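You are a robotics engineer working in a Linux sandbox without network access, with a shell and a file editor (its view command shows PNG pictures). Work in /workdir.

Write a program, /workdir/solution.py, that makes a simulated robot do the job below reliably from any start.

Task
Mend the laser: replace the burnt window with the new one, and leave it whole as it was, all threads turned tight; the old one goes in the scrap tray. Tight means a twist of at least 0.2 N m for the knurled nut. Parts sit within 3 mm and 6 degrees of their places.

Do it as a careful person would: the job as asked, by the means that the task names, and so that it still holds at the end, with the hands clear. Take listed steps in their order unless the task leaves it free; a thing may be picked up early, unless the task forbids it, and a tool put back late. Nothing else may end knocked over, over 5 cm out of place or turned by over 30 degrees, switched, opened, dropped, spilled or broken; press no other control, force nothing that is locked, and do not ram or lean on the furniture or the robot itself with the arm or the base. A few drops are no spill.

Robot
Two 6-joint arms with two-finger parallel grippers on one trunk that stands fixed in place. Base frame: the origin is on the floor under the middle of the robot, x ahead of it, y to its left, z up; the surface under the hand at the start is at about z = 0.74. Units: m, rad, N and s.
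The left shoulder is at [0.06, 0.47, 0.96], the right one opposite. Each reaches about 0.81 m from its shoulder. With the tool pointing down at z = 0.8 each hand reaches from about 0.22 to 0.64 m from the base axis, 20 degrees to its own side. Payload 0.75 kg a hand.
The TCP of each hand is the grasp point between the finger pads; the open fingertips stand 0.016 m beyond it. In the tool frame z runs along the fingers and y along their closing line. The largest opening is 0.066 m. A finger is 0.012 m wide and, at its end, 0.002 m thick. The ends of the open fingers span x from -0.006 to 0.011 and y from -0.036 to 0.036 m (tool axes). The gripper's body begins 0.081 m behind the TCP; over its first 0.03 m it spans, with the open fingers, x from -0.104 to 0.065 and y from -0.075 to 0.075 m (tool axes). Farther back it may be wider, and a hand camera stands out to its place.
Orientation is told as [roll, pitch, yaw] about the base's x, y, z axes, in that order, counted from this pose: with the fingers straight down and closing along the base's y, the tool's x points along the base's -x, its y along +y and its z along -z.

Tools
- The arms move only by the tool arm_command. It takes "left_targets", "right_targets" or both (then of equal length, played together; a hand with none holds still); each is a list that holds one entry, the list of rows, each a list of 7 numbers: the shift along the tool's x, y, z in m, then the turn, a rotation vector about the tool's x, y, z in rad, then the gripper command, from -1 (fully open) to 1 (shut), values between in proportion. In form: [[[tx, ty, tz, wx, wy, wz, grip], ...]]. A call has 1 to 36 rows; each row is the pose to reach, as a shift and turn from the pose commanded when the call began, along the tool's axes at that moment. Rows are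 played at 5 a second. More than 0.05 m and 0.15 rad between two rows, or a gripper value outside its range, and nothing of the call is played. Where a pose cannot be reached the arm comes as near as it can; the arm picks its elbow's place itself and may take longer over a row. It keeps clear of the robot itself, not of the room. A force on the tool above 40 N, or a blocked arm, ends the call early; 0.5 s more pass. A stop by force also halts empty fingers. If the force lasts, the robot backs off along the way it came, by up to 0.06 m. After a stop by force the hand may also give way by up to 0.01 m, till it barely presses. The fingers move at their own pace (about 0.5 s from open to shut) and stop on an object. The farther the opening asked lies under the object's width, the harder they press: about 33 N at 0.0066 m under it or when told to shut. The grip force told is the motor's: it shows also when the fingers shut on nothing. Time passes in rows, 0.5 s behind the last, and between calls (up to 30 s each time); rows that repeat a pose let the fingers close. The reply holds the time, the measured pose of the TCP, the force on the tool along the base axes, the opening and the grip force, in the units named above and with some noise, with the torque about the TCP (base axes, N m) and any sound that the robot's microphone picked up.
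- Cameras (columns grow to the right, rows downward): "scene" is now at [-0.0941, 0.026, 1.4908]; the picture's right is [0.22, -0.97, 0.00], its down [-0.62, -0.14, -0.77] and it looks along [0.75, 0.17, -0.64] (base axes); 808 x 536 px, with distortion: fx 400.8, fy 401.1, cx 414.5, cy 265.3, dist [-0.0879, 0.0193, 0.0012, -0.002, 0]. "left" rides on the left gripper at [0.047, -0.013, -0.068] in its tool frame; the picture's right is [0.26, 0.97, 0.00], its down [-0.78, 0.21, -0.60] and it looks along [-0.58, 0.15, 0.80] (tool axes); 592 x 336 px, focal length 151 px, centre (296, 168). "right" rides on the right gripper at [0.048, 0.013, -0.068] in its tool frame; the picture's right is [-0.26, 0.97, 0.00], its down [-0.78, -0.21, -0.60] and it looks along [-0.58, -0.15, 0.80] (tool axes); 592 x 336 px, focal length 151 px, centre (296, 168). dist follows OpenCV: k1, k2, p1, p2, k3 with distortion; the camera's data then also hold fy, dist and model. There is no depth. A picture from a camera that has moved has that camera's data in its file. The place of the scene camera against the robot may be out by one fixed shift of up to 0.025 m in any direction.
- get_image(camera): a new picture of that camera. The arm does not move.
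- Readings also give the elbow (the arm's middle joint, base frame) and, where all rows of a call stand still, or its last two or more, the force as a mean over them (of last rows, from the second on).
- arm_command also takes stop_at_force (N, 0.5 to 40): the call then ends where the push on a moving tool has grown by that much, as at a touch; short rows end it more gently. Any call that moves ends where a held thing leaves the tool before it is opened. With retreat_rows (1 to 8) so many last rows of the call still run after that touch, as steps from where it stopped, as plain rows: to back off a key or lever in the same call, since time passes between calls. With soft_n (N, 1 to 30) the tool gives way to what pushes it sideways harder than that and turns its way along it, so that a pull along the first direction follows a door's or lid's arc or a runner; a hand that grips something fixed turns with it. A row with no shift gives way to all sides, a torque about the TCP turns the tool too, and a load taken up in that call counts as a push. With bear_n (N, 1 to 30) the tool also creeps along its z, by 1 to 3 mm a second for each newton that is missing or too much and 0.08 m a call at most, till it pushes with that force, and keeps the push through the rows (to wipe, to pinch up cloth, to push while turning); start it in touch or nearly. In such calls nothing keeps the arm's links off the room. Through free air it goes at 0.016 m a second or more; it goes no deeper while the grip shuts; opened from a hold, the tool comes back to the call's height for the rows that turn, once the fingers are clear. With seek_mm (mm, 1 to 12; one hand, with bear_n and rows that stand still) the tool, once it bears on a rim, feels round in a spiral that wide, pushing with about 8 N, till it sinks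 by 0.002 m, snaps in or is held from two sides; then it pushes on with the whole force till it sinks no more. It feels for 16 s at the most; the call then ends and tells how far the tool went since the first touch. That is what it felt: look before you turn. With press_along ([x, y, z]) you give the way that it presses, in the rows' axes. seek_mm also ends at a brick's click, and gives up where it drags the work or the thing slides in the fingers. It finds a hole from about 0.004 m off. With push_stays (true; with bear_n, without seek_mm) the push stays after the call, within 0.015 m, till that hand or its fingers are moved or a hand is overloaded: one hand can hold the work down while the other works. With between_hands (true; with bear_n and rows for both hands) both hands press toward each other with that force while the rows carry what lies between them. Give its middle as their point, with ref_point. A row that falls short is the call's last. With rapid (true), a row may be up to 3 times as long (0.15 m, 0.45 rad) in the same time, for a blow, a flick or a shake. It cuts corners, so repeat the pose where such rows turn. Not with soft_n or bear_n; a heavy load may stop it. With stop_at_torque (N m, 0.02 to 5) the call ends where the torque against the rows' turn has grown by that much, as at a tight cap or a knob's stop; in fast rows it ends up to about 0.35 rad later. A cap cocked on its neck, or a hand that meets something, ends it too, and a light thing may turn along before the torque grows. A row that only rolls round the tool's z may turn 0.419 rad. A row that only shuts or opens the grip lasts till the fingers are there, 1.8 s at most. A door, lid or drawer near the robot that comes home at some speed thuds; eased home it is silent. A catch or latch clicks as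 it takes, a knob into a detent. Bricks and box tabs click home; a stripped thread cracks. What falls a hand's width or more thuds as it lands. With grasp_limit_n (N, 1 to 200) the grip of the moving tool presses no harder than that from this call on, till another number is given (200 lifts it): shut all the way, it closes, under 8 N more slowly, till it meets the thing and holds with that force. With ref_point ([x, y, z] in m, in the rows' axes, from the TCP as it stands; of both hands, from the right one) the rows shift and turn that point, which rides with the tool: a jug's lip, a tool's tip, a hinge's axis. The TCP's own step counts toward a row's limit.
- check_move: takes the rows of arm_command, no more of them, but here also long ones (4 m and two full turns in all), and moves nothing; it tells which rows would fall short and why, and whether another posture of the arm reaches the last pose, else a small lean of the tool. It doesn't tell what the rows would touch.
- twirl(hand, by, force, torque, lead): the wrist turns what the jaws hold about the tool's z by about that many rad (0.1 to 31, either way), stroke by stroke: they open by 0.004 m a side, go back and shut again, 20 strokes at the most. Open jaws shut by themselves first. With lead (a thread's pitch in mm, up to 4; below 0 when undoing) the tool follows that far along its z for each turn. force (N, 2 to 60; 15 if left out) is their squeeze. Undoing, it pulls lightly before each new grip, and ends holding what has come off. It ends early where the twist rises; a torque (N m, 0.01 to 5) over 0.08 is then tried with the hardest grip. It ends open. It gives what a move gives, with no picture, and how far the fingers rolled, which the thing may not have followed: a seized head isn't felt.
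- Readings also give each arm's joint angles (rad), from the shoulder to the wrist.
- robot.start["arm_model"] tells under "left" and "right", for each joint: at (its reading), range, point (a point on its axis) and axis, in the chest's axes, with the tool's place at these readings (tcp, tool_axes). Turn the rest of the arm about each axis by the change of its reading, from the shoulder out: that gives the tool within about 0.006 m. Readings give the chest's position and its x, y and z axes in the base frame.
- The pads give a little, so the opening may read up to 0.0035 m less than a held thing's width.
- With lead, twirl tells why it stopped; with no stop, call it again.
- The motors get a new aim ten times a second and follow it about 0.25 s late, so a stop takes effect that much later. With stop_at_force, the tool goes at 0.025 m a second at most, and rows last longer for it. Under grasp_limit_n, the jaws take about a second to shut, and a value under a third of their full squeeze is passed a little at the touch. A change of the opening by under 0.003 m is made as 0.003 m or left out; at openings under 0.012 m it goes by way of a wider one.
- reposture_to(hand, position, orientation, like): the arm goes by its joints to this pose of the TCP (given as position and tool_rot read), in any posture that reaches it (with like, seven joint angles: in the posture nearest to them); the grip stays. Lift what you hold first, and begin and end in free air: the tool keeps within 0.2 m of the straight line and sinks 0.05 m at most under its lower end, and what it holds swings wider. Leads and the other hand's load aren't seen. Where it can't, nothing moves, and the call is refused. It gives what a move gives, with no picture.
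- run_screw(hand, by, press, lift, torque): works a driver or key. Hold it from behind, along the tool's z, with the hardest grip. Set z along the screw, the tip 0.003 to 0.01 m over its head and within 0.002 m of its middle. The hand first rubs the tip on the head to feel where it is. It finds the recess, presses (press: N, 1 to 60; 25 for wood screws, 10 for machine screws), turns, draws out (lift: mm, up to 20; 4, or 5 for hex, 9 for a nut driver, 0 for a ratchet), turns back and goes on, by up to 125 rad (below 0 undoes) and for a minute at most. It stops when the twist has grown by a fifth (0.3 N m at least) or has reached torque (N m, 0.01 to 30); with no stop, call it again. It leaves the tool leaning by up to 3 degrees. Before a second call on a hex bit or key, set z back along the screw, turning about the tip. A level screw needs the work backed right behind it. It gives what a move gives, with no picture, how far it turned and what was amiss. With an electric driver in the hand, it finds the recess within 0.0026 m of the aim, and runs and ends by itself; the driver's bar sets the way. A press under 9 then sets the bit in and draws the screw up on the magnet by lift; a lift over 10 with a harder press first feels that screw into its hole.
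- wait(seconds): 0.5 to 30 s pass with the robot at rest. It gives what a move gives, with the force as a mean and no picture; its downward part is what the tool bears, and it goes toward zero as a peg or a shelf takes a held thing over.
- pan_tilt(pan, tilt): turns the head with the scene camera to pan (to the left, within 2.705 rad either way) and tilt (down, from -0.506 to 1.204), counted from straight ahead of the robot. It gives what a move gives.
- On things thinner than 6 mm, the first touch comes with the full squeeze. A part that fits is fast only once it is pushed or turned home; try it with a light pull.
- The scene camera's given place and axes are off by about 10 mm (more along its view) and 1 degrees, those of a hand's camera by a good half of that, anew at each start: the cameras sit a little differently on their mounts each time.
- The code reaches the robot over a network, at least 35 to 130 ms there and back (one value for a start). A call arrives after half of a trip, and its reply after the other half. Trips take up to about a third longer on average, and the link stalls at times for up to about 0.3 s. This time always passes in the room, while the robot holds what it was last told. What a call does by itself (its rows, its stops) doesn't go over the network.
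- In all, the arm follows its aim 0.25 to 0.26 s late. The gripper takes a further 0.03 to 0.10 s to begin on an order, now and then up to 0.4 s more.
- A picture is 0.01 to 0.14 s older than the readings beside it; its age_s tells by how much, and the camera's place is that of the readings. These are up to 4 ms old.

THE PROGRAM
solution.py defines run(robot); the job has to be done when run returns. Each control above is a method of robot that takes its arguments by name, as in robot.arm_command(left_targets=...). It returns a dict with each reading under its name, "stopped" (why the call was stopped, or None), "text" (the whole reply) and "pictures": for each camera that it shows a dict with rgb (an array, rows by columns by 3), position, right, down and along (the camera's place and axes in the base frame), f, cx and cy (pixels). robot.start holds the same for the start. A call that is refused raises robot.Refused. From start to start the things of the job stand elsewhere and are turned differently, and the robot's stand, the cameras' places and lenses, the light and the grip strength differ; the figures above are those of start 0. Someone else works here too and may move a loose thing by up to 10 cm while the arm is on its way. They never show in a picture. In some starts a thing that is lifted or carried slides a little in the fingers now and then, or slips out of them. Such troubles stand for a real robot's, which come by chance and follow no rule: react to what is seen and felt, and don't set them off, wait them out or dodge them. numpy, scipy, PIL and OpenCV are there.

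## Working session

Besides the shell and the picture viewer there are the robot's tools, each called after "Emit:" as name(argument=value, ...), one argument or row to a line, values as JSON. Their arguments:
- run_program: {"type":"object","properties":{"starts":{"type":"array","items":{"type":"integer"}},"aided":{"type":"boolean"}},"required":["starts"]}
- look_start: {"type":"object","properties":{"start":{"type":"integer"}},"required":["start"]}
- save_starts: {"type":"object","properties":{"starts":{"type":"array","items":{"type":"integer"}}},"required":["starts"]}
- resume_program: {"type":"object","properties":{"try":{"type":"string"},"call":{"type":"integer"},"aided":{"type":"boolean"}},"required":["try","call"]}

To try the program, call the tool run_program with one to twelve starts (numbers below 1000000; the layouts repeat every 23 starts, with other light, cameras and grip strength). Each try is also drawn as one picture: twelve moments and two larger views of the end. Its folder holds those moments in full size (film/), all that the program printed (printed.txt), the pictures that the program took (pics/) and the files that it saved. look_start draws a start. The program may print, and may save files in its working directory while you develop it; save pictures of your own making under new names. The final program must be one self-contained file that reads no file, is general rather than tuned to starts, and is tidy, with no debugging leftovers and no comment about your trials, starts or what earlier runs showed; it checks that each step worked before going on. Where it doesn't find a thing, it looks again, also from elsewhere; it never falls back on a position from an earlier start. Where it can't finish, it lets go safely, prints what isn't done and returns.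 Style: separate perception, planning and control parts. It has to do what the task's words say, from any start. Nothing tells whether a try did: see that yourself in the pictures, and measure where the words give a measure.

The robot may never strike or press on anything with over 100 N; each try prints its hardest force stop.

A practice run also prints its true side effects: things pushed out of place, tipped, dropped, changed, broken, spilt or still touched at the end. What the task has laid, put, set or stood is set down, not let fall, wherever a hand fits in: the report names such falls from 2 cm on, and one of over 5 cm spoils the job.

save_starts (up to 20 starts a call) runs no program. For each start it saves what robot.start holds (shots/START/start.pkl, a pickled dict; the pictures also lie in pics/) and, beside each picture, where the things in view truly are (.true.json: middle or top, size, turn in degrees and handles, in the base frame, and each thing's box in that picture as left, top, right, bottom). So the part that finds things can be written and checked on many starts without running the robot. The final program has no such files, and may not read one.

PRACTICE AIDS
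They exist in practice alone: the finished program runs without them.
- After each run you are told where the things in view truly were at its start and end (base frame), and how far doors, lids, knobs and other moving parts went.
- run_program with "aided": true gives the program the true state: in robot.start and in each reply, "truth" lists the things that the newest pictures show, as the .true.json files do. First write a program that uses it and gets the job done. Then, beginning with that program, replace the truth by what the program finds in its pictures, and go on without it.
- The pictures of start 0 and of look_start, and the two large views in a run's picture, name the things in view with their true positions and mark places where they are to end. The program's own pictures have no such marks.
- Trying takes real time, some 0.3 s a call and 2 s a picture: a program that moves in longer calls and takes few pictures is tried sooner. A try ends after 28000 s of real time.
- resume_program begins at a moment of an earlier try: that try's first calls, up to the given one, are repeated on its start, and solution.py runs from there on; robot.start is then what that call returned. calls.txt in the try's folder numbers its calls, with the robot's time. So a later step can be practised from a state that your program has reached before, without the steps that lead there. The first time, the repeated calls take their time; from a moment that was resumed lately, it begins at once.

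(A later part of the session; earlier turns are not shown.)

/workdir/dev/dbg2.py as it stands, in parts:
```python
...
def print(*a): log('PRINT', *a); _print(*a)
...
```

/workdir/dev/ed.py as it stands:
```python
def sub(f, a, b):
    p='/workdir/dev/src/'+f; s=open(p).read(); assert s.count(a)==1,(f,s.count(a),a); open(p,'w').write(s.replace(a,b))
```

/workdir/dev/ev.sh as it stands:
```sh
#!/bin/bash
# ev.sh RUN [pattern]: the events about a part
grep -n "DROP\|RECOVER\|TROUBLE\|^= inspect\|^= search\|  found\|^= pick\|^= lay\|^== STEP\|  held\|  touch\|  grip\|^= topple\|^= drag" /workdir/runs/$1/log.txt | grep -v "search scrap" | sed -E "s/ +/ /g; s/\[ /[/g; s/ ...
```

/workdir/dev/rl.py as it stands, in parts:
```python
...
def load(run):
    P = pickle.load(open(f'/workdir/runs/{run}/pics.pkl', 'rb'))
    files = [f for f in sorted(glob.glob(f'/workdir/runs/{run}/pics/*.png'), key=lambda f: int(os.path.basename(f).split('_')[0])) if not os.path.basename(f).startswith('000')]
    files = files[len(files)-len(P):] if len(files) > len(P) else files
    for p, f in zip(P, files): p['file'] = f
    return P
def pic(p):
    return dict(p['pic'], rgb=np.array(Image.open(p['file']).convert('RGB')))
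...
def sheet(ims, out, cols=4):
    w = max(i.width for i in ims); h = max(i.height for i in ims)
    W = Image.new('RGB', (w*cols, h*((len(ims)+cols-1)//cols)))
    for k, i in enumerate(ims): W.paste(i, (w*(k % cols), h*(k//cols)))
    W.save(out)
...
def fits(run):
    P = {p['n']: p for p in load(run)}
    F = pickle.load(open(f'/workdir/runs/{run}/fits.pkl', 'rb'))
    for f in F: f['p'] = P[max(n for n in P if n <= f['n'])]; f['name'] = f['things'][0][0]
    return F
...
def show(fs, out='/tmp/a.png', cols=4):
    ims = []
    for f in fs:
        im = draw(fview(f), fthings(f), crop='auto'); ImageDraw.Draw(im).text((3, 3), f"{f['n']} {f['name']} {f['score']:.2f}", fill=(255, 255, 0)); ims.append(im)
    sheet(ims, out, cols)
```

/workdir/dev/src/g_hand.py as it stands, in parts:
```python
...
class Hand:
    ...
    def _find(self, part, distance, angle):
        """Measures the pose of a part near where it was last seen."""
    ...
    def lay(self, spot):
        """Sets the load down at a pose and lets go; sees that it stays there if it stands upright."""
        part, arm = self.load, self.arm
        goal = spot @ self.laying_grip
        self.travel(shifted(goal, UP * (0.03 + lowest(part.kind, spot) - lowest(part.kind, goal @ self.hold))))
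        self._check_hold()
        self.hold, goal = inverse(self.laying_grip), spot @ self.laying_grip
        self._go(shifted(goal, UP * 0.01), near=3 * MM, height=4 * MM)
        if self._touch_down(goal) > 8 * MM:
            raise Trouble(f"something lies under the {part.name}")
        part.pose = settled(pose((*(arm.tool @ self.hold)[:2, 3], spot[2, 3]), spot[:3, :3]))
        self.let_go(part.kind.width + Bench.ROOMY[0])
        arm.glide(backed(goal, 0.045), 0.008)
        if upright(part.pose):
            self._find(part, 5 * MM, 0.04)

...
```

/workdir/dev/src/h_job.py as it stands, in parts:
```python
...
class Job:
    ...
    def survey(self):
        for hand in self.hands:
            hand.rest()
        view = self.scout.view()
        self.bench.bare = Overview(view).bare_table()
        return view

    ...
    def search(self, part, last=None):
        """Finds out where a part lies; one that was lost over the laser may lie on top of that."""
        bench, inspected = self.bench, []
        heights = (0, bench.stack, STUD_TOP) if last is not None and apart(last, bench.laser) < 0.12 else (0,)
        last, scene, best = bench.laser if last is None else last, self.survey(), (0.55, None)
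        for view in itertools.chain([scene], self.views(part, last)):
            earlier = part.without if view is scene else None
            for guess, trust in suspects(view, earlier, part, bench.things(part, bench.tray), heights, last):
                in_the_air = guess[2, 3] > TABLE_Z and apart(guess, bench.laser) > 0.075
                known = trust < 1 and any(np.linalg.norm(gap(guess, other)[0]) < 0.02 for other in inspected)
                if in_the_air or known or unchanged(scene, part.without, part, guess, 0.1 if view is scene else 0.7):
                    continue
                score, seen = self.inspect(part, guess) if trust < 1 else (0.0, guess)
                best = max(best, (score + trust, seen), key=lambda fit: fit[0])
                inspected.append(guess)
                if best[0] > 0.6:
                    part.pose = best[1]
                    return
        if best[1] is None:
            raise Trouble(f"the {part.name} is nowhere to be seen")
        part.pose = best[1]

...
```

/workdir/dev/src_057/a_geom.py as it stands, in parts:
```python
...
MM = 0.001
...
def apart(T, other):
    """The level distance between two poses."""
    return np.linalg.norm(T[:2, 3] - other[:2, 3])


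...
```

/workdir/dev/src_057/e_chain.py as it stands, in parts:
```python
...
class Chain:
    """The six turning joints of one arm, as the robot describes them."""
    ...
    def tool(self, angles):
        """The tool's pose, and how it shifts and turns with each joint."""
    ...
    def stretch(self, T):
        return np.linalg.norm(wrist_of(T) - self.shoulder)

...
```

```bash
cd /workdir; W=170 dev/ev.sh 057_start372 | awk '/screw the right/{f=1} f' | head -50; cat > /tmp/b.py <<'E'
exec(open('/workdir/dev/rl.py').read())
F=[f for f in fits('057_start372') if f['name']=='FALLEN_NUT' and f['tries']==8]
for f in F: print(f['n'], round(f['score'],2), (f['motion']@f['things'][0][1])[:3,3]*1000)
show(F[:8])
E
python3 /tmp/b.py
```

```text
359:== STEP screw the right nut tight t=1230 real=912
374: found [422.5 -127.7 738.9] [0. -0.1 180. ] []
379: found [422.1 -128.9 738.5] [0. -0.1 180. ] []
383: grip 24.3 [0.1 -0.4 1.2] 2
387: held [420.2 -130.1 753.8] [1. 0.7 179.9] in [-1.4 -0.3 25.1] []
388:= pick right done in 11
391:!! TROUBLE in start_nut: it slipped out of the fingers
394:-- RECOVER state02_230
580:= inspect [396. -126. 740.] [0. 0. 0.] -> 0.62 [423. -132.7 752.3] [64.5 -76.6 -76.3] []
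581:= search right nut [423. -132.7 752.3] [64.5 -76.6 -76.3] []
593: found [423.8 -141.6 752.2] [63.6 -77.9 -77.5] []
598: found [424.9 -140.3 752. ] [63.8 -77.8 -77.2] []
602: grip 23.9 [-0.5 0. 0.2] 2
606: held [424.1 -143.4 765.6] [62.7 -78.1 -76.9] in [16. 0. 19.3] []
607:= pick right done in 11
609:!! TROUBLE in lay: it slipped out of the fingers
612:-- RECOVER state02_273
755:= inspect [474. -129. 740.] [0. 0. 0.] -> 0.48 [481.6 -144.9 746.9] [7.8 -92.6 -145. ] []
756:= search right nut [481.6 -144.9 746.9] [7.8 -92.6 -145. ] []
769:!! TROUBLE in _find: the right nut is not where it was
772:-- RECOVER state02_310
913:= inspect [474. -129. 740.] [0. 0. 0.] -> 0.47 [482.5 -144.6 746.5] [10.8 -90.2 -141.1] []
914:= search right nut [482.5 -144.6 746.5] [10.8 -90.2 -141.1] []
929:!! TROUBLE in _find: the right nut is not where it was
932:-- RECOVER state02_350
1070:= inspect [474. -129. 740.] [0. 0. 0.] -> 0.47 [482. -144.7 745.9] [7.6 -92.8 -145.2] []
1071:= search right nut [482. -144.7 745.9] [7.6 -92.8 -145.2] []
1086: found [483.7 -145.2 746.3] [9.2 -91.8 -143.7] []
1091: found [482.9 -145. 746.5] [9.1 -91.8 -143.8] []
1095: grip 23.9 [0.3 -0.8 1. ] 2
1099: held [480.4 -147.5 760.2] [7.9 -92.4 -142.9] in [19.7 0.1 10.6] []
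1100:= pick right done in 11
1110: held [370.1 -101.4 779.3] [65.3 -0.2 0.4] in [19.5 -0.2 11.3] []
1115: touch -1.4 2
1118:= lay right done in 13
1283:= inspect [366. -105. 740.] [0. 0. 0.] -> 0.59 [376.8 -95.1 745.9] [63.9 -1.5 -3.1] []
1284:= search right nut [376.8 -95.1 745.9] [63.9 -1.5 -3.1] []
1293: found [380.2 -94. 745.8] [63.8 -0.4 -1.3] []
1298: found [380.5 -94.5 746. ] [63.7 -0.2 -1.1] []
1303: grip 23.9 [-0.4 1. 0.5] 3
1308: held [380.8 -94.6 766.3] [65.8 -0.4 -1.2] in [16.3 -0.1 19.2] []
1309:= pick right done in 14
1316: held [321. -140.8 766.8] [0.2 -0.2 -0. ] in [16.2 -0.2 20.5] []
1321: touch -0.2 2
1326: found [320.7 -137.5 741.1] [-0.2 -0.1 0. ] []
1327:= lay right done in 11
1341: found [322. -136.6 740.7] [-0.2 -0.1 0. ] []
1346: found [322.8 -136.7 740.3] [-0.2 -0. 0. ] []
1351: grip 23.9 [0.1 -0.2 -0.7] 3
1355: held [321.2 -137.3 761.2] [-0.6 0.6 -0.7] in [1.2 -0.1 27.4] []
265 0.67 [ 423.85 -141.56  752.22]
267 0.65 [ 424.93 -140.33  752.05]
309 0.42 [ 483.49 -143.99  746.87]
349 0.45 [ 484.   -143.82  746.39]
387 0.59 [ 483.71 -145.22  746.31]
389 0.53 [ 482.94 -145.04  746.49]
437 0.81 [380.24 -93.98 745.84]
439 0.55 [380.52 -94.47 746.01]
```

View /tmp/a.png

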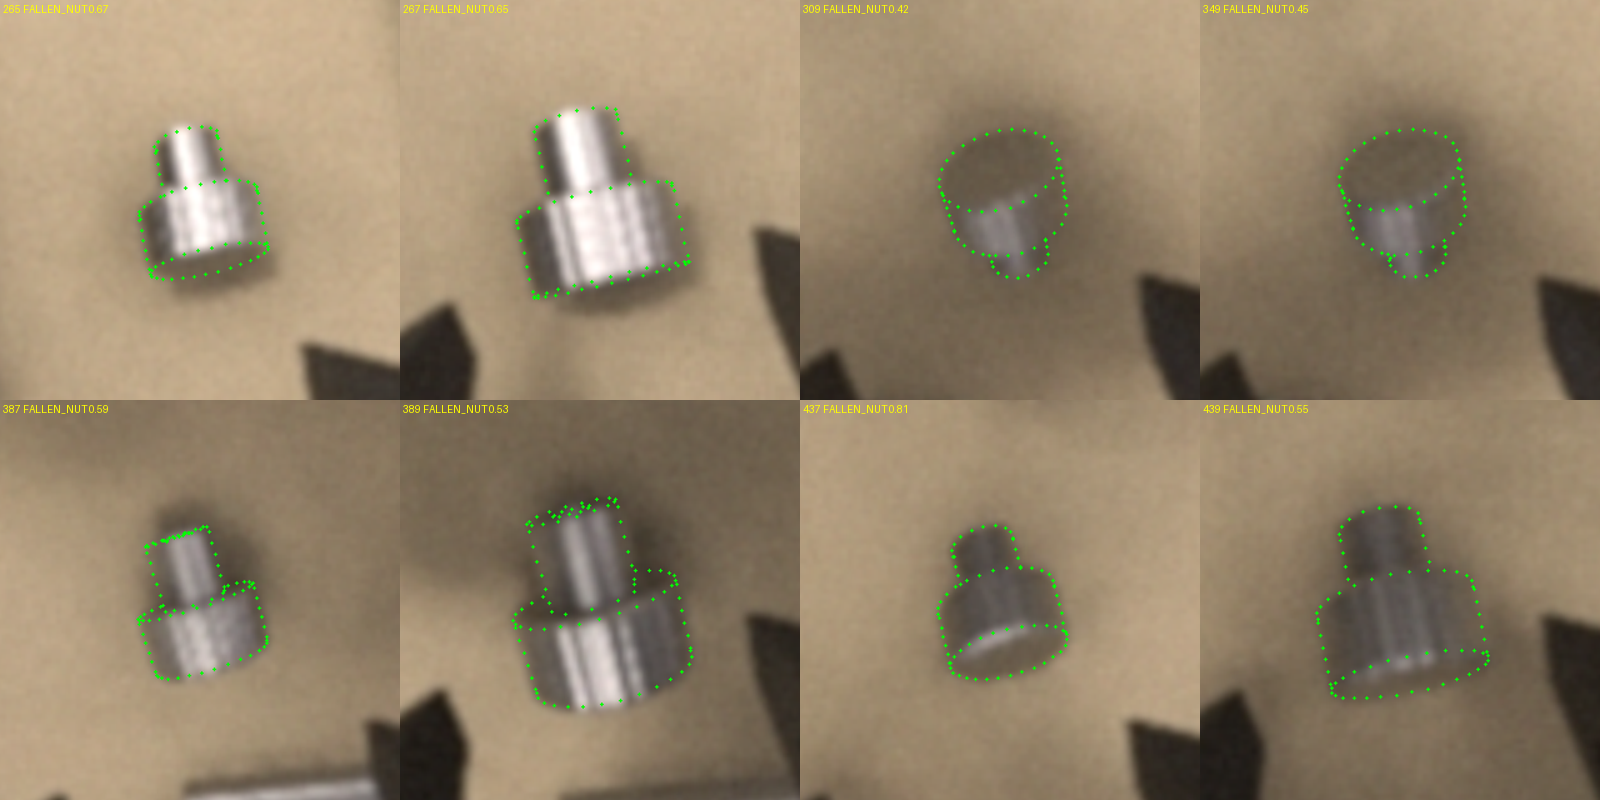

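```bash
cd /workdir; cat > /tmp/e.py <<'E'
exec(open('/workdir/dev/ed.py').read())
sub('h_job.py', '''self.survey(), (0.55, None)''', '''self.survey(), (0.52, None)''')
sub('h_job.py', '''                best = max(best, (score + trust, seen), key=lambda fit: fit[0])
''', '''                failures = sum(apart(guess, tool) < 0.04 for tool in part.tried)
                best = max(best, (score + trust - 0.02 * failures, seen), key=lambda fit: fit[0])
''')
sub('g_hand.py', "self._find(part, 5 * MM, 0.04)", "self._find(part, 7 * MM, 0.04)")
E
python3 /tmp/e.py; dev/mk.sh dev/dbg.py dev/dbg2.py dev/dbg3.py dev/dbg4.py
```

```text
(no output)
```

Emit:
run_program(
  starts=[389,390,391,392,393,394,395,396,397,398,399,400],
)

```text
start 389: the program ran to its end; ended at 1269 s after 717 calls; force stops 0; side effects: none; picture: runs/060_start389/film.png
truly, at the start (base frame, m): new window middle [0.333, -0.001, 0.75], turned -123.0 degrees; air jet block middle [0.493, 0.11, 0.84], turned -90.0 degrees; copper nozzle middle [0.493, 0.11, 0.865], turned -90.0 degrees; knurled nut middle [0.493, 0.158, 0.868], turned -90.0 degrees; knurled nut middle [0.493, 0.062, 0.868], turned -90.0 degrees; burnt window middle [0.493, 0.11, 0.826], turned -90.0 degrees; scrap tray top [0.498, 0.38, 0.744], turned -90.0 degrees; clean pad middle [0.337, -0.055, 0.742], turned -94.0 degrees
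truly, at the end (base frame, m): new window middle [0.493, 0.109, 0.826], turned -90.0 degrees; air jet block middle [0.494, 0.109, 0.84], turned -90.0 degrees; copper nozzle middle [0.494, 0.109, 0.865], turned -90.0 degrees; knurled nut middle [0.493, 0.158, 0.868], turned 29.0 degrees; knurled nut middle [0.493, 0.062, 0.868], turned -121.0 degrees; burnt window middle [0.501, 0.381, 0.75], turned -91.0 degrees; scrap tray top [0.498, 0.38, 0.744], turned -90.0 degrees; scrap tray middle [0.498, 0.38, 0.755], turned -90.0 degrees
Could not yet take off the right nut: dropped for practice.
The laser is mended, and the burnt window lies in the scrap tray.

start 390: the program ran to its end; ended at 1110 s after 478 calls; force stops 0; side effects: none; picture: runs/060_start390/film.png
truly, at the start (base frame, m): new window middle [0.438, -0.294, 0.75], turned 135.0 degrees; air jet block middle [0.443, 0.01, 0.84], turned -90.0 degrees; copper nozzle middle [0.443, 0.01, 0.865], turned -90.0 degrees; knurled nut middle [0.443, 0.058, 0.868], turned -90.0 degrees; knurled nut middle [0.443, -0.038, 0.868], turned -90.0 degrees; burnt window middle [0.443, 0.01, 0.826], turned -90.0 degrees; scrap tray top [0.448, 0.28, 0.744], turned -90.0 degrees; clean pad middle [0.409, -0.257, 0.742], turned -104.0 degrees; scrap tray middle [0.448, 0.28, 0.755], turned -90.0 degrees; leaflet middle [0.674, -0.11, 0.873], turned -83.0 degrees
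truly, at the end (base frame, m): new window middle [0.305, -0.024, 0.746], turned 87.0 degrees; air jet block middle [0.443, 0.01, 0.84], turned -90.0 degrees; copper nozzle middle [0.443, 0.01, 0.865], turned -90.0 degrees; knurled nut middle [0.43, 0.058, 0.868], turned 54.0 degrees; knurled nut middle [0.443, -0.038, 0.868], turned -90.0 degrees; burnt window middle [0.443, 0.01, 0.826], turned -90.0 degrees; scrap tray top [0.448, 0.28, 0.744], turned -90.0 degrees; clean pad middle [0.409, -0.257, 0.742], turned -104.0 degrees; scrap tray middle [0.448, 0.28, 0.755], turned -90.0 degrees
Could not yet take off the left nut: dropped for practice.
Could not yet take off the left nut: dropped for practice.
Could not yet take off the left nut: no hand can get at the left nut.
Could not yet take off the left nut: the left nut is not where it was.
Could not yet take off the left nut: the left nut is not where it was.
Could not yet take off the left nut: the left nut is not where it was.
Could not yet take off the left nut: the left nut is not where it was.
Stopped: the left nut is not where it was. Not done: take off the left nut; take off the right nut; take off the nozzle; take off the air jet block; put the burnt window into the scrap tray; put on the new window; put on the air jet block; put on the nozzle; screw the left nut tight; screw the right nut tight; leave the burnt window in the scrap tray.

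start 391: the program ran to its end; ended at 1601 s after 839 calls; force stops 0; side effects: none; picture: runs/060_start391/film.png
truly, at the start (base frame, m): new window middle [0.55, -0.143, 0.746], turned 44.0 degrees; air jet block middle [0.443, 0.01, 0.84], turned -90.0 degrees; copper nozzle middle [0.443, 0.01, 0.865], turned -90.0 degrees; knurled nut middle [0.443, 0.058, 0.868], turned -90.0 degrees; knurled nut middle [0.443, -0.038, 0.868], turned -90.0 degrees; burnt window middle [0.443, 0.01, 0.826], turned -90.0 degrees; scrap tray top [0.448, 0.28, 0.744], turned -90.0 degrees; scrap tray middle [0.448, 0.28, 0.755], turned -90.0 degrees; clean pad middle [0.428, -0.24, 0.742], turned -90.0 degrees; leaflet middle [0.751, 0.091, 0.873], turned -86.0 degrees
truly, at the end (base frame, m): new window middle [0.444, 0.009, 0.826], turned -90.0 degrees; air jet block middle [0.444, 0.009, 0.84], turned -90.0 degrees; copper nozzle middle [0.443, 0.009, 0.865], turned -90.0 degrees; knurled nut middle [0.443, 0.058, 0.868], turned 27.0 degrees; knurled nut middle [0.443, -0.038, 0.868], turned -60.0 degrees; burnt window middle [0.45, 0.281, 0.75], turned -90.0 degrees; scrap tray top [0.448, 0.28, 0.744], turned -90.0 degrees; scrap tray middle [0.448, 0.28, 0.755], turned -90.0 degrees; clean pad middle [0.429, -0.244, 0.742], turned -90.0 degrees
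Could not yet take off the right nut: dropped for practice.
Could not yet take off the right nut: dropped for practice.
Could not yet take off the nozzle: it slipped out of the fingers.
The laser is mended, and the burnt window lies in the scrap tray.

start 392: the program ran to its end; ended at 1842 s after 990 calls; force stops 0; side effects: none; picture: runs/060_start392/film.png
truly, at the start (base frame, m): new window middle [0.503, -0.221, 0.75], turned -97.0 degrees; air jet block middle [0.443, 0.01, 0.84], turned -90.0 degrees; copper nozzle middle [0.443, 0.01, 0.865], turned -90.0 degrees; knurled nut middle [0.443, 0.058, 0.868], turned -90.0 degrees; knurled nut middle [0.443, -0.038, 0.868], turned -90.0 degrees; burnt window middle [0.443, 0.01, 0.826], turned -90.0 degrees; scrap tray top [0.448, 0.28, 0.744], turned -90.0 degrees; clean pad middle [0.451, -0.198, 0.742], turned -79.0 degrees; scrap tray middle [0.448, 0.28, 0.755], turned -90.0 degrees
truly, at the end (base frame, m): new window middle [0.443, 0.01, 0.826], turned -90.0 degrees; air jet block middle [0.444, 0.009, 0.84], turned -90.0 degrees; copper nozzle middle [0.444, 0.009, 0.865], turned -90.0 degrees; knurled nut middle [0.443, 0.058, 0.868], turned 120.0 degrees; knurled nut middle [0.443, -0.038, 0.868], turned 30.0 degrees; burnt window middle [0.45, 0.28, 0.75], turned -91.0 degrees; scrap tray top [0.446, 0.281, 0.744], turned -90.0 degrees; scrap tray middle [0.446, 0.281, 0.755], turned -90.0 degrees; clean pad middle [0.452, -0.197, 0.742], turned -79.0 degrees
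Could not yet take off the left nut: dropped for practice.
Could not yet put on the nozzle: the nozzle is not where it was.
Could not yet screw the left nut tight: dropped for practice.
Could not yet screw the left nut tight: it slipped out of the fingers.
The laser is mended, and the burnt window lies in the scrap tray.

start 393: the program ran to its end; ended at 918 s after 414 calls; force stops 0; side effects: none; picture: runs/060_start393/film.png
truly, at the start (base frame, m): new window middle [0.322, -0.173, 0.75], turned 58.0 degrees; air jet block middle [0.443, 0.01, 0.84], turned -90.0 degrees; copper nozzle middle [0.443, 0.01, 0.865], turned -90.0 degrees; knurled nut middle [0.443, 0.058, 0.868], turned -90.0 degrees; knurled nut middle [0.443, -0.038, 0.868], turned -90.0 degrees; burnt window middle [0.443, 0.01, 0.826], turned -90.0 degrees; scrap tray top [0.448, 0.28, 0.744], turned -90.0 degrees; clean pad middle [0.319, -0.115, 0.742], turned -92.0 degrees; scrap tray middle [0.448, 0.28, 0.755], turned -90.0 degrees
truly, at the end (base frame, m): new window middle [0.3, 0.063, 0.746], turned -90.0 degrees; air jet block middle [0.443, 0.01, 0.84], turned -90.0 degrees; copper nozzle middle [0.443, 0.01, 0.865], turned -90.0 degrees; knurled nut middle [0.406, 0.358, 0.757], turned 164.0 degrees; knurled nut middle [0.443, -0.038, 0.868], turned -90.0 degrees; burnt window middle [0.443, 0.01, 0.826], turned -90.0 degrees; scrap tray top [0.442, 0.291, 0.744], turned -89.0 degrees; scrap tray middle [0.442, 0.291, 0.755], turned -89.0 degrees; clean pad middle [0.319, -0.115, 0.742], turned -92.0 degrees
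Could not yet take off the left nut: dropped for practice.
Could not yet take off the left nut: no hand can get at the left nut.
Could not yet take off the left nut: no hand can get at the left nut.
Could not yet take off the left nut: no hand can get at the left nut.
Could not yet take off the left nut: no hand can get at the left nut.
Could not yet take off the left nut: no hand can get at the left nut.
Could not yet take off the left nut: no hand can get at the left nut.
Stopped: no hand can get at the left nut. Not done: take off the left nut; take off the right nut; take off the nozzle; take off the air jet block; put the burnt window into the scrap tray; put on the new window; put on the air jet block; put on the nozzle; screw the left nut tight; screw the right nut tight; leave the burnt window in the scrap tray.

start 394: the program ran to its end; ended at 1512 s after 830 calls; force stops 0; side effects: none; picture: runs/060_start394/film.png
truly, at the start (base frame, m): new window middle [0.496, -0.105, 0.746], turned 8.0 degrees; air jet block middle [0.443, 0.01, 0.84], turned -90.0 degrees; copper nozzle middle [0.443, 0.01, 0.865], turned -90.0 degrees; knurled nut middle [0.443, 0.058, 0.868], turned -90.0 degrees; knurled nut middle [0.443, -0.038, 0.868], turned -90.0 degrees; burnt window middle [0.443, 0.01, 0.826], turned -90.0 degrees; scrap tray top [0.448, 0.28, 0.744], turned -90.0 degrees; clean pad middle [0.428, -0.24, 0.742], turned -90.0 degrees; scrap tray middle [0.448, 0.28, 0.755], turned -90.0 degrees
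truly, at the end (base frame, m): new window middle [0.443, 0.01, 0.826], turned 90.0 degrees; air jet block middle [0.444, 0.009, 0.84], turned -90.0 degrees; copper nozzle middle [0.444, 0.009, 0.865], turned -90.0 degrees; knurled nut middle [0.443, 0.058, 0.868], turned -104.0 degrees; knurled nut middle [0.443, -0.038, 0.868], turned 28.0 degrees; burnt window middle [0.449, 0.276, 0.75], turned -92.0 degrees; scrap tray top [0.448, 0.28, 0.744], turned -90.0 degrees; scrap tray middle [0.448, 0.28, 0.755], turned -90.0 degrees; clean pad middle [0.428, -0.24, 0.742], turned -90.0 degrees
Could not yet take off the left nut: dropped for practice.
Could not yet take off the right nut: dropped for practice, caught.
Could not yet take off the nozzle: it slipped out of the fingers.
Could not yet put on the nozzle: it slipped out of the fingers.
The laser is mended, and the burnt window lies in the scrap tray.

start 395: the program ran to its end; ended at 2280 s after 1114 calls; force stops 0; side effects: none; picture: runs/060_start395/film.png
truly, at the start (base frame, m): new window middle [0.439, -0.178, 0.75], turned 43.0 degrees; air jet block middle [0.443, 0.01, 0.84], turned -90.0 degrees; copper nozzle middle [0.443, 0.01, 0.865], turned -90.0 degrees; knurled nut middle [0.443, 0.058, 0.868], turned -90.0 degrees; knurled nut middle [0.443, -0.038, 0.868], turned -90.0 degrees; burnt window middle [0.443, 0.01, 0.826], turned -90.0 degrees; scrap tray top [0.448, 0.28, 0.744], turned -90.0 degrees; scrap tray middle [0.448, 0.28, 0.755], turned -90.0 degrees; clean pad middle [0.429, -0.265, 0.742], turned -99.0 degrees
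truly, at the end (base frame, m): new window middle [0.443, 0.01, 0.826], turned -90.0 degrees; air jet block middle [0.444, 0.009, 0.84], turned -90.0 degrees; copper nozzle middle [0.444, 0.009, 0.865], turned -90.0 degrees; knurled nut middle [0.443, 0.058, 0.868], turned -65.0 degrees; knurled nut middle [0.443, -0.038, 0.868], turned 27.0 degrees; burnt window middle [0.452, 0.279, 0.75], turned -91.0 degrees; scrap tray top [0.448, 0.28, 0.744], turned -90.0 degrees; scrap tray middle [0.448, 0.28, 0.755], turned -90.0 degrees; clean pad middle [0.429, -0.265, 0.742], turned -99.0 degrees
Could not yet take off the left nut: dropped for practice.
Could not yet take off the left nut: dropped for practice.
Could not yet take off the left nut: the left nut is not where it was.
Could not yet take off the left nut: the left nut is not where it was.
Could not yet screw the left nut tight: the left nut is not where it was.
The laser is mended, and the burnt window lies in the scrap tray.

start 396: the program ran to its end; ended at 1381 s after 770 calls; force stops 0; side effects: none; picture: runs/060_start396/film.png
truly, at the start (base frame, m): new window middle [0.42, -0.211, 0.75], turned -36.0 degrees; air jet block middle [0.493, 0.11, 0.84], turned -90.0 degrees; copper nozzle middle [0.493, 0.11, 0.865], turned -90.0 degrees; knurled nut middle [0.493, 0.158, 0.868], turned -90.0 degrees; knurled nut middle [0.493, 0.062, 0.868], turned -90.0 degrees; burnt window middle [0.493, 0.11, 0.826], turned -90.0 degrees; scrap tray top [0.498, 0.38, 0.744], turned -90.0 degrees; clean pad middle [0.47, -0.188, 0.742], turned -123.0 degrees; scrap tray middle [0.498, 0.38, 0.755], turned -90.0 degrees
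truly, at the end (base frame, m): new window middle [0.493, 0.109, 0.826], turned -90.0 degrees; air jet block middle [0.494, 0.109, 0.84], turned -90.0 degrees; copper nozzle middle [0.494, 0.109, 0.865], turned -90.0 degrees; knurled nut middle [0.493, 0.158, 0.868], turned 23.0 degrees; knurled nut middle [0.493, 0.062, 0.868], turned 42.0 degrees; burnt window middle [0.502, 0.382, 0.75], turned -90.0 degrees; scrap tray top [0.498, 0.38, 0.744], turned -90.0 degrees; scrap tray middle [0.498, 0.38, 0.755], turned -90.0 degrees; clean pad middle [0.47, -0.188, 0.742], turned -123.0 degrees
Could not yet take off the left nut: dropped for practice, caught.
Could not yet take off the left nut: dropped for practice.
Could not yet put on the air jet block: the air jet block is not where it was.
The laser is mended, and the burnt window lies in the scrap tray.

start 397: the program ran to its end; ended at 1650 s after 950 calls; force stops 0; side effects: none; picture: runs/060_start397/film.png
truly, at the start (base frame, m): new window middle [0.533, -0.06, 0.75], turned -177.0 degrees; air jet block middle [0.493, 0.11, 0.84], turned -90.0 degrees; copper nozzle middle [0.493, 0.11, 0.865], turned -90.0 degrees; knurled nut middle [0.493, 0.158, 0.868], turned -90.0 degrees; knurled nut middle [0.493, 0.062, 0.868], turned -90.0 degrees; burnt window middle [0.493, 0.11, 0.826], turned -90.0 degrees; scrap tray top [0.498, 0.38, 0.744], turned -90.0 degrees; clean pad middle [0.539, -0.105, 0.742], turned -58.0 degrees
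truly, at the end (base frame, m): new window middle [0.494, 0.109, 0.826], turned -90.0 degrees; air jet block middle [0.494, 0.109, 0.84], turned -90.0 degrees; copper nozzle middle [0.494, 0.11, 0.865], turned -90.0 degrees; knurled nut middle [0.493, 0.158, 0.868], turned -54.0 degrees; knurled nut middle [0.493, 0.062, 0.868], turned 35.0 degrees; burnt window middle [0.499, 0.384, 0.75], turned -89.0 degrees; scrap tray top [0.498, 0.38, 0.744], turned -90.0 degrees; scrap tray middle [0.498, 0.38, 0.755], turned -90.0 degrees
Could not yet take off the left nut: dropped for practice.
Could not yet take off the left nut: dropped for practice.
Could not yet screw the right nut tight: the right nut does not go onto the studs.
The laser is mended, and the burnt window lies in the scrap tray.

start 398: the program ran to its end; ended at 593 s after 306 calls; force stops 0; side effects: none; picture: runs/060_start398/film.png
truly, at the start (base frame, m): new window middle [0.509, -0.223, 0.75], turned -152.0 degrees; air jet block middle [0.443, 0.01, 0.84], turned -90.0 degrees; copper nozzle middle [0.443, 0.01, 0.865], turned -90.0 degrees; knurled nut middle [0.443, 0.058, 0.868], turned -90.0 degrees; knurled nut middle [0.443, -0.038, 0.868], turned -90.0 degrees; burnt window middle [0.443, 0.01, 0.826], turned -90.0 degrees; scrap tray top [0.448, 0.28, 0.744], turned -90.0 degrees; clean pad middle [0.523, -0.177, 0.742], turned -89.0 degrees; scrap tray middle [0.448, 0.28, 0.755], turned -90.0 degrees
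truly, at the end (base frame, m): new window middle [0.297, -0.017, 0.746], turned 96.0 degrees; air jet block middle [0.443, 0.01, 0.84], turned -90.0 degrees; copper nozzle middle [0.443, 0.01, 0.865], turned -90.0 degrees; knurled nut middle [0.439, 0.484, 0.753], turned -85.0 degrees; knurled nut middle [0.443, -0.038, 0.868], turned -90.0 degrees; burnt window middle [0.443, 0.01, 0.826], turned -90.0 degrees; scrap tray top [0.448, 0.28, 0.744], turned -90.0 degrees; scrap tray middle [0.448, 0.28, 0.755], turned -90.0 degrees
Could not yet take off the left nut: dropped for practice.
Could not yet take off the left nut: dropped for practice.
Stopped: the rows must be a list of 1 to 36 entries. Not done: take off the left nut; take off the right nut; take off the nozzle; take off the air jet block; put the burnt window into the scrap tray; put on the new window; put on the air jet block; put on the nozzle; screw the left nut tight; screw the right nut tight; leave the burnt window in the scrap tray.
While clearing away: the rows must be a list of 1 to 36 entries.

start 399: the program ran to its end; ended at 1547 s after 799 calls; force stops 0; side effects: none; picture: runs/060_start399/film.png
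truly, at the start (base frame, m): new window middle [0.517, -0.035, 0.746], turned 161.0 degrees; air jet block middle [0.443, 0.11, 0.84], turned -90.0 degrees; copper nozzle middle [0.443, 0.11, 0.865], turned -90.0 degrees; knurled nut middle [0.443, 0.158, 0.868], turned -90.0 degrees; knurled nut middle [0.443, 0.062, 0.868], turned -90.0 degrees; burnt window middle [0.443, 0.11, 0.826], turned -90.0 degrees; scrap tray top [0.448, 0.38, 0.744], turned -90.0 degrees; clean pad middle [0.428, -0.14, 0.742], turned -90.0 degrees; scrap tray middle [0.448, 0.38, 0.755], turned -90.0 degrees
truly, at the end (base frame, m): new window middle [0.444, 0.109, 0.826], turned -90.0 degrees; air jet block middle [0.444, 0.109, 0.84], turned -90.0 degrees; copper nozzle middle [0.444, 0.109, 0.865], turned -90.0 degrees; knurled nut middle [0.443, 0.158, 0.868], turned -80.0 degrees; knurled nut middle [0.443, 0.062, 0.868], turned -170.0 degrees; burnt window middle [0.448, 0.381, 0.75], turned -90.0 degrees; scrap tray top [0.447, 0.38, 0.744], turned -90.0 degrees; scrap tray middle [0.447, 0.38, 0.755], turned -90.0 degrees; clean pad middle [0.428, -0.14, 0.742], turned -90.0 degrees
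Could not yet take off the left nut: dropped for practice.
Could not yet take off the right nut: dropped for practice.
The laser is mended, and the burnt window lies in the scrap tray.

start 400: the program ran to its end; ended at 1537 s after 847 calls; force stops 0; side effects: none; picture: runs/060_start400/film.png
truly, at the start (base frame, m): new window middle [0.34, -0.082, 0.746], turned -77.0 degrees; air jet block middle [0.443, 0.01, 0.84], turned -90.0 degrees; copper nozzle middle [0.443, 0.01, 0.865], turned -90.0 degrees; knurled nut middle [0.443, 0.058, 0.868], turned -90.0 degrees; knurled nut middle [0.443, -0.038, 0.868], turned -90.0 degrees; burnt window middle [0.443, 0.01, 0.826], turned -90.0 degrees; scrap tray top [0.448, 0.28, 0.744], turned -90.0 degrees; clean pad middle [0.428, -0.24, 0.742], turned -90.0 degrees; leaflet middle [0.652, -0.024, 0.873], turned -96.0 degrees; scrap tray middle [0.448, 0.28, 0.755], turned -90.0 degrees
truly, at the end (base frame, m): new window middle [0.444, 0.009, 0.826], turned -90.0 degrees; air jet block middle [0.444, 0.009, 0.84], turned -90.0 degrees; copper nozzle middle [0.444, 0.009, 0.865], turned -90.0 degrees; knurled nut middle [0.443, 0.058, 0.868], turned 14.0 degrees; knurled nut middle [0.443, -0.038, 0.868], turned -31.0 degrees; burnt window middle [0.452, 0.279, 0.75], turned -91.0 degrees; scrap tray top [0.448, 0.28, 0.744], turned -90.0 degrees; scrap tray middle [0.448, 0.28, 0.755], turned -90.0 degrees; clean pad middle [0.428, -0.241, 0.742], turned -90.0 degrees
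Could not yet take off the right nut: dropped for practice.
Could not yet take off the right nut: dropped for practice.
The laser is mended, and the burnt window lies in the scrap tray.
```

```bash
cd /workdir; for s in 390 393 398; do echo "## $s"; W=150 dev/ev.sh 060_start$s | awk '/take off the left/{f=1} f' | head -34; done; tail -22 runs/060_start398/log.txt | cut -c1-220
```

```text
## 390
123:== STEP take off the left nut t=174 real=164
225: held [441.9 55.3 896.4] [-0.2 -0. -50. ] in [0.2 0.1 25.5] []
228:-- DROP left nut at [440.9 58.4 937.9]
231:!! TROUBLE in lay: dropped for practice
234:-- RECOVER state11_163
263: held [435.1 51.7 892.8] [0.1 0.7 -49.8] in [7.6 0.4 28.1] []
268:-- DROP left nut at [427.2 59.7 935.7]
271:!! TROUBLE in lay: dropped for practice
274:-- RECOVER state11_184
504:= inspect [402. 48. 740.] [0. 0. 0.] -> 0.55 [395.2 61.2 762.5] [69.8 68.7 68.6] []
505:= search left nut [395.2 61.2 762.5] [69.8 68.7 68.6] []
515:= search new window [306.1 -29.5 740. ] [0. 0. -1.4] []
524: found [400.5 86. 758.1] [71.4 65.9 65.9] []
713:= inspect [399. 48. 740.] [0. 0. 0.] -> 0.58 [420.4 42.1 765.1] [17.2 -119. -117.9] []
714:= search left nut [420.4 42.1 765.1] [17.2 -119. -117.9] []
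717:-- RECOVER state11_248
949:= inspect [402. 48. 740.] [0. 0. 0.] -> 0.53 [410.4 63.3 751.1] [0.3 0.5 -0. ] []
950:= search left nut [410.4 63.3 751.1] [0.3 0.5 -0. ] []
960:= search new window [306.1 -29.6 740. ] [0. 0. -1.4] []
969: found [410.8 73.5 745.3] [0.3 0.5 -0. ] []
974:!! TROUBLE in _find: the left nut is not where it was
977:-- RECOVER state11_295
1203:= inspect [402. 48. 740.] [0. 0. 0.] -> 0.53 [410.1 64.5 753.5] [0.2 -0.3 0. ] []
1204:= search left nut [410.1 64.5 753.5] [0.2 -0.3 0. ] []
1214:= search new window [306.1 -29.5 740. ] [0. 0. -1.4] []
1223:!! TROUBLE in _find: the left nut is not where it was
1226:-- RECOVER state11_340
1452:= inspect [402. 48. 740.] [0. 0. 0.] -> 0.57 [411.6 63.1 752.5] [-0.1 0.3 0. ] []
1453:= search left nut [411.6 63.1 752.5] [-0.1 0.3 0. ] []
1463:= search new window [306.1 -29.5 740. ] [0. 0. -1.4] []
1472:!! TROUBLE in _find: the left nut is not where it was
1475:-- RECOVER state11_385
1704:= inspect [402. 48. 740.] [0. 0. 0.] -> 0.57 [411.6 63.2 752.1] [0.2 0.2 -0. ] []
1705:= search left nut [411.6 63.2 752.1] [0.2 0.2 -0. ] []
## 393
118:== STEP take off the left nut t=182 real=177
225: held [444.3 57.5 894.5] [0.4 0.7 -49.5] in [0.3 0.1 26.9] []
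231:-- DROP left nut at [421.8 84. 973.5]
234:!! TROUBLE in lay: dropped for practice
237:-- RECOVER state11_164
440:= inspect [477. 81. 740.] [0. 0. 0.] -> 0.46 [463.3 77.3 757.2] [51.1 49.4 77.7] []
597:= inspect [405. -6. 740.] [0. 0. 0.] -> 0.51 [389.7 -11.9 757.6] [50. 50. 79.5] []
781:= inspect [480. -66. 740.] [0. 0. 0.] -> 0.41 [463.5 -60.1 756.5] [50.2 51.1 80.2] []
897:= inspect [405. 363. 740.] [0. 0. 0.] -> 0.87 [405.8 360.9 765.2] [-179.4 0. -0.1] []
898:= search left nut [405.8 360.9 765.2] [-179.4 0. -0.1] []
905:-- RECOVER state11_287
1006:= inspect [408. 363. 740.] [0. 0. 0.] -> 0.84 [405.7 360.9 765.4] [-179.5 0. 0.1] []
1007:= search left nut [405.7 360.9 765.4] [-179.5 0. 0.1] []
1014:-- RECOVER state11_308
1115:= inspect [408. 363. 740.] [0. 0. 0.] -> 0.82 [407.1 359.9 765.5] [-179.4 -0. -0. ] []
1116:= search left nut [407.1 359.9 765.5] [-179.4 -0. -0. ] []
1123:-- RECOVER state11_329
1224:= inspect [408. 363. 740.] [0. 0. 0.] -> 0.82 [405.5 360.6 765.5] [-179.5 -0. 0.2] []
1225:= search left nut [405.5 360.6 765.5] [-179.5 -0. 0.2] []
1232:-- RECOVER state11_350
1333:= inspect [408. 363. 740.] [0. 0. 0.] -> 0.87 [405.6 361. 765.6] [-179.3 0.1 0.1] []
1334:= search left nut [405.6 361. 765.6] [-179.3 0.1 0.1] []
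1341:-- RECOVER state11_371
1442:= inspect [408. 363. 740.] [0. 0. 0.] -> 0.82 [407.2 359.8 766.3] [-179.8 -0. 0.2] []
1443:= search left nut [407.2 359.8 766.3] [-179.8 -0. 0.2] []
1450:-- RECOVER state11_392
1551:= inspect [408. 363. 740.] [0. 0. 0.] -> 0.83 [407.5 359.8 765.3] [-179.3 0. -0.1] []
1552:= search left nut [407.5 359.8 765.3] [-179.3 0. -0.1] []
## 398
129:== STEP take off the left nut t=196 real=175
226: held [440.6 50.9 892. ] [0.7 0.6 -49.9] in [1. 0.2 28.2] []
231:-- DROP left nut at [424.7 70.7 964.2]
234:!! TROUBLE in lay: dropped for practice
237:-- RECOVER state11_166
440:= inspect [417. 105. 740.] [0. 0. 0.] -> 0.74 [430.4 106.9 765.3] [-180. -0. -0.2] []
441:= search left nut [430.4 106.9 765.3] [-180. -0. -0.2] []
454: found [429.2 106.8 765. ] [-180. -0. -0.2] []
461: found [427.9 106.3 764.4] [-180. -0. -0.1] []
473: grip 24.5 [-0.3 0.1 -1.1] 10
479: held [423. 106.1 781.2] [-179.2 0.2 -0.2] in [7.4 0.2 -6.9] []
480:= pick left done in 19
483:-- DROP left nut at [428.4 113.6 948.7]
486:!! TROUBLE in lay: dropped for practice
489:-- RECOVER state11_224
654:= inspect [411. 108. 740.] [0. 0. 0.] -> 0.76 [423.7 110.3 763. ] [179.8 0. -0. ] []
655:= search left nut [423.7 110.3 763. ] [179.8 0. -0. ] []
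668: found [422.9 108.5 762.8] [179.8 -0. -0.1] []
675: found [421.7 108.5 762.5] [179.8 -0. -0.1] []
698: grip 24.7 [1.2 1.6 -2.1] 20
704: held [411.9 107.5 774.2] [-179.3 -0.2 -0.4] in [7.7 0.3 -6.5] []
705:= pick left done in 29
713: held [419.3 453.8 785.6] [-77.2 78.1 -58.7] in [8.1 0.2 -6.8] []
726: touch -1.4 2
729:= lay left done in 19
#291 t570 arm l 1r [ 0.2 -0.8 -0.2] g1.00  p[428.  459.9 764.9] r[ 10.  -55.5 -10.6] F[-2.2 -0.7 -1.1] T[17. -1. -1.] w24.7 gf33.7  
#292 t570 arm l 1r [ 0.5  0.  -0.1] g1.00  p[428.1 459.8 764.9] r[ 10.  -55.5 -10.6] F[ 0.1 -0.1 -2.1] T[ 19.  17. -13.] w24.7 gf32.7  
#293 t571 arm l 1r [ 1.9  0.1 -1.3] g1.00  p[427.9 459.6 764.5] r[  9.9 -55.4 -10.8] F[ 2.  -1.5 -4.5] T[ 16. -16.  -3.] w24.7 gf32.7  
#294 t572 arm l 1r [-0.7 -1.2 -0.2] g1.00  p[427.7 459.7 764.4] r[  9.9 -55.3 -10.6] F[ 2.5  1.5 -6.6] T[ 17. -35. -15.] w24.7 gf33.0  
  settle False 8 [ -1.  -14.3  -0.3] [-3.7 -0.3 -2.3] st 0.219
#295 t575 arm l 12r [7.  0.1 9.4] g1.00  p[428.1 460.1 753.2] r[ 10.5 -55.9 -10.9] F[-6.7  2.1  4.1] T[ 14.  29. -11.] w24.7 gf33.3  
#296 t576 arm l 5r [4.2 0.5 1.7] g1.00  p[429.2 460.4 752.7] r[ 10.6 -56.1 -11. ] F[-8.7 -0.8  6.5] T[ 18. -20.   2.] w24.5 gf33.2  
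  touch -1.4 2
#297 t577 arm l 2r [ 0.  0. -0.] g-0.22  p[429.  460.7 752.4] r[ 10.5 -55.9 -10.9] F[-7.6 -0.4  5.9] T[  9. -32.  -6.] w40.3 gf0.1  
#298 t581 arm l 13r [ -4.5  -2.1 -50.7] g-0.22  p[394.9 457.1 786.1] r[ 10.5 -56.  -12. ] F[ 7.7 -1.6  3.6] T[20. 38. -4.] w40.5 gf0.0  
= lay left done in 19
#299 t583 arm l 11r [-21.3   2.4 -16.3] g-0.22  p[394.3 456.7 813.6] r[  9.5 -55.8 -11.5] F[ 7.1 -2.2  6.2] T[23. 37. -9.] w40.5 gf0.0  
#300 t588 arm l 20r [-103.2   -4.2  -67.9] g-0.22  p[387.6 444.8 931.2] r[ 10.4 -54.9 -16.3] F[-8.2 -5.9 -0.6] T[ 90. -31. -57.] w40.5 gf0.0  
#301 t590 arm l 3r [ -9.1  -2.2 -13.5] g-0.22  p[381.  444.6 939.6] r[  5.5 -52.  -10.8] F[-0.3 -2.1 -9.3] T[  7. -24.   2.] w40.5 gf0.0  
#302 arm_command REFUSED the rows must be a list of 1 to 36 entries
PRINT Stopped: the rows must be a list of 1 to 36 entries. Not done: take off the left nut; take off the right nut; take off the nozzle; take off the air jet block; put the burnt window into the scrap tray; put on the ne
#303 t591 arm l 2r [-0. -0.  0.] g-1.00  p[381.  443.8 940. ] r[  5.2 -52.  -10.7] F[ 1.9 -2.7 -8.3] T[  9. -21.  -2.] w66.1 gf0.1  
#304 t592 arm l 4r [-0. -0.  0.] g-1.00  p[381.4 444.1 938.4] r[  5.3 -51.9 -10.6] F[ 0.8 -2.9 -8.7] T[  6. -34.   1.] w66.1 gf0.0  
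#305 arm_command REFUSED the rows must be a list of 1 to 36 entries
PRINT While clearing away: the rows must be a list of 1 to 36 entries.
#306 t593 arm r 2r [ 0. -0.  0.] g-1.00  p[ 291.5 -411.3 1057.3] r[3.7 1.6 3.1] F[ 1.2 -0.5  1.3] T[-1.  1.  3.] w66.1 gf0.0  
== END real=474
```

```bash
cd /workdir; sed -n 705,720p runs/060_start398/log.txt | cut -c1-200; cat > /tmp/a.py <<'E'
exec(open('/workdir/dev/rl.py').read())
st=pickle.load(open(glob.glob('/workdir/shots/*/start.pkl')[0],'rb'))
c=Chain(st,'left'); print(c.range)
for e in (1.8,2.0,2.2,2.3,2.4,2.5,2.6,2.7,2.8,3.0): print(e, c.stretch(c.tool(np.array([0,0.5,e,0,1.3,0]))[0]))
P=load('060_start398')
print([(p['n'],np.round(p['read']['left_joint angles'],2)) for p in P[-2:]])
P=load('060_start390')
sc=[p for p in P if p['cam']=='scene']; print([p['n'] for p in sc])
a=[p for p in sc if p['n']<100][-1]; b=[p for p in sc if p['n']>184][0]
sheet([Image.fromarray(pic(p)['rgb']).crop((330,220,480,340)).resize((750,600),Image.BICUBIC) for p in (a,b)],'/tmp/a.png',2)
E
python3 /tmp/a.py
```

```text
= pick left done in 29
#280 t548 arm l 6r [  8.6  -8.3 -18.6] g1.00  p[410.  115.5 779.1] r[-5.1 23.6 83. ] F[-1.9  0.7 -2.4] T[ -5. -22.  17.] w24.7 gf32.4  
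#281 t552 arm l 15r [  56.7  -14.8 -131.9] g1.00  p[412.5 118.1 924. ] r[-5.3 23.6 83.2] F[ 1.3 -2.2  0.1] T[ 24.  27. -13.] w24.7 gf33.0  
#282 t557 arm l 21r [-229.     9.7 -115.3] g1.00  p[424.3 372.  933.8] r[-23.5 -40.6  23.2] F[12.5 -4.7  0.1] T[24. 19. 17.] w24.7 gf32.9  
#283 t559 arm l 9r [-17.5  74.8  -2.5] g1.00  p[426.5 448.2 925.2] r[  8.5 -54.9 -12.8] F[10.5 -6.2 -5.7] T[ 70. -18. -47.] w24.7 gf32.9  
#284 t564 arm l 21r [115.3   8.5  82.2] g1.00  p[424.6 459.5 781.9] r[  9.3 -54.9 -10.3] F[-6.6  1.8 -9.3] T[ 25. -31. -25.] w24.7 gf32.5  
#285 image left
   fit 0.56 53 [0.1 0.  0. ] [ 0.1  0.3 -0.5]
  held [419.3 453.8 785.6] [-77.2  78.1 -58.7] in [ 8.1  0.2 -6.8] []
#286 t566 arm l 6r [15.2 -2.7 11.5] g1.00  p[426.6 457.2 763.7] r[  9.9 -55.1 -11. ] F[-7.8  1.8 -5.6] T[ 11. -30. -16.] w24.7 gf33.4  
#287 t566 arm l 1r [ 1.5  1.9 -1. ] g1.00  p[426.6 457.6 763.7] r[  9.9 -55.1 -10.8] F[-3.8 -0.1 -4.9] T[ 16.   2. -19.] w24.7 gf33.2  
#288 t567 arm l 1r [-0.   1.5  0.1] g1.00  p[427.4 459.6 763.5] r[  9.9 -55.1 -10.6] F[-3.9 -0.5 -5.3] T[ 11.   5. -14.] w24.7 gf32.8  
#289 t568 arm l 1r [ 1.6 -0.7 -1.3] g1.00  p[427.7 460.2 764.7] r[ 10.  -55.4 -10.4] F[ 0.4  0.8 -2.7] T[ 12.  45. -22.] w24.7 gf32.7  
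#290 t569 arm l 1r [0.3 0.8 1. ] g1.00  p[427.8 459.9 764.8] r[ 10.  -55.4 -10.6] F[-2.3 -1.5 -0.5] T[12. -1. -2.] w24.7 gf32.9  
#291 t570 arm l 1r [ 0.2 -0.8 -0.2] g1.00  p[428.  459.9 764.9] r[ 10.  -55.5 -10.6] F[-2.2 -0.7 -1.1] T[17. -1. -1.] w24.7 gf33.7  
#292 t570 arm l 1r [ 0.5  0.  -0.1] g1.00  p[428.1 459.8 764.9] r[ 10.  -55.5 -10.6] F[ 0.1 -0.1 -2.1] T[ 19.  17. -13.] w24.7 gf32.7  
[[-3.05  3.05]
 [-1.82  1.22]
 [ 0.03  3.11]
 [-3.05  3.05]
 [-1.83  2.2 ]
 [-3.05  3.05]]
1.8 0.421252245309036
2.0 0.3756846651183797
2.2 0.32636580747681926
2.3 0.30045268303448364
2.4 0.27378976405124533
2.5 0.24644407683956412
2.6 0.21848455798973132
2.7 0.18998204028306168
2.8 0.16100940946786269
3.0 0.10196064454069143
[(279, array([0.68, 0.66, 0.  , 1.73, 0.6 , 0.55, 1.66])), (285, array([ 0.07,  0.5 ,  0.  ,  2.63, -3.05,  0.95,  3.02]))]
[6, 50, 51, 82, 84, 168, 196, 197, 220, 221, 230, 262, 263, 286, 287, 309, 310, 333, 334, 354, 355, 378, 379, 399, 400, 423, 424, 444, 445, 467, 468]
```

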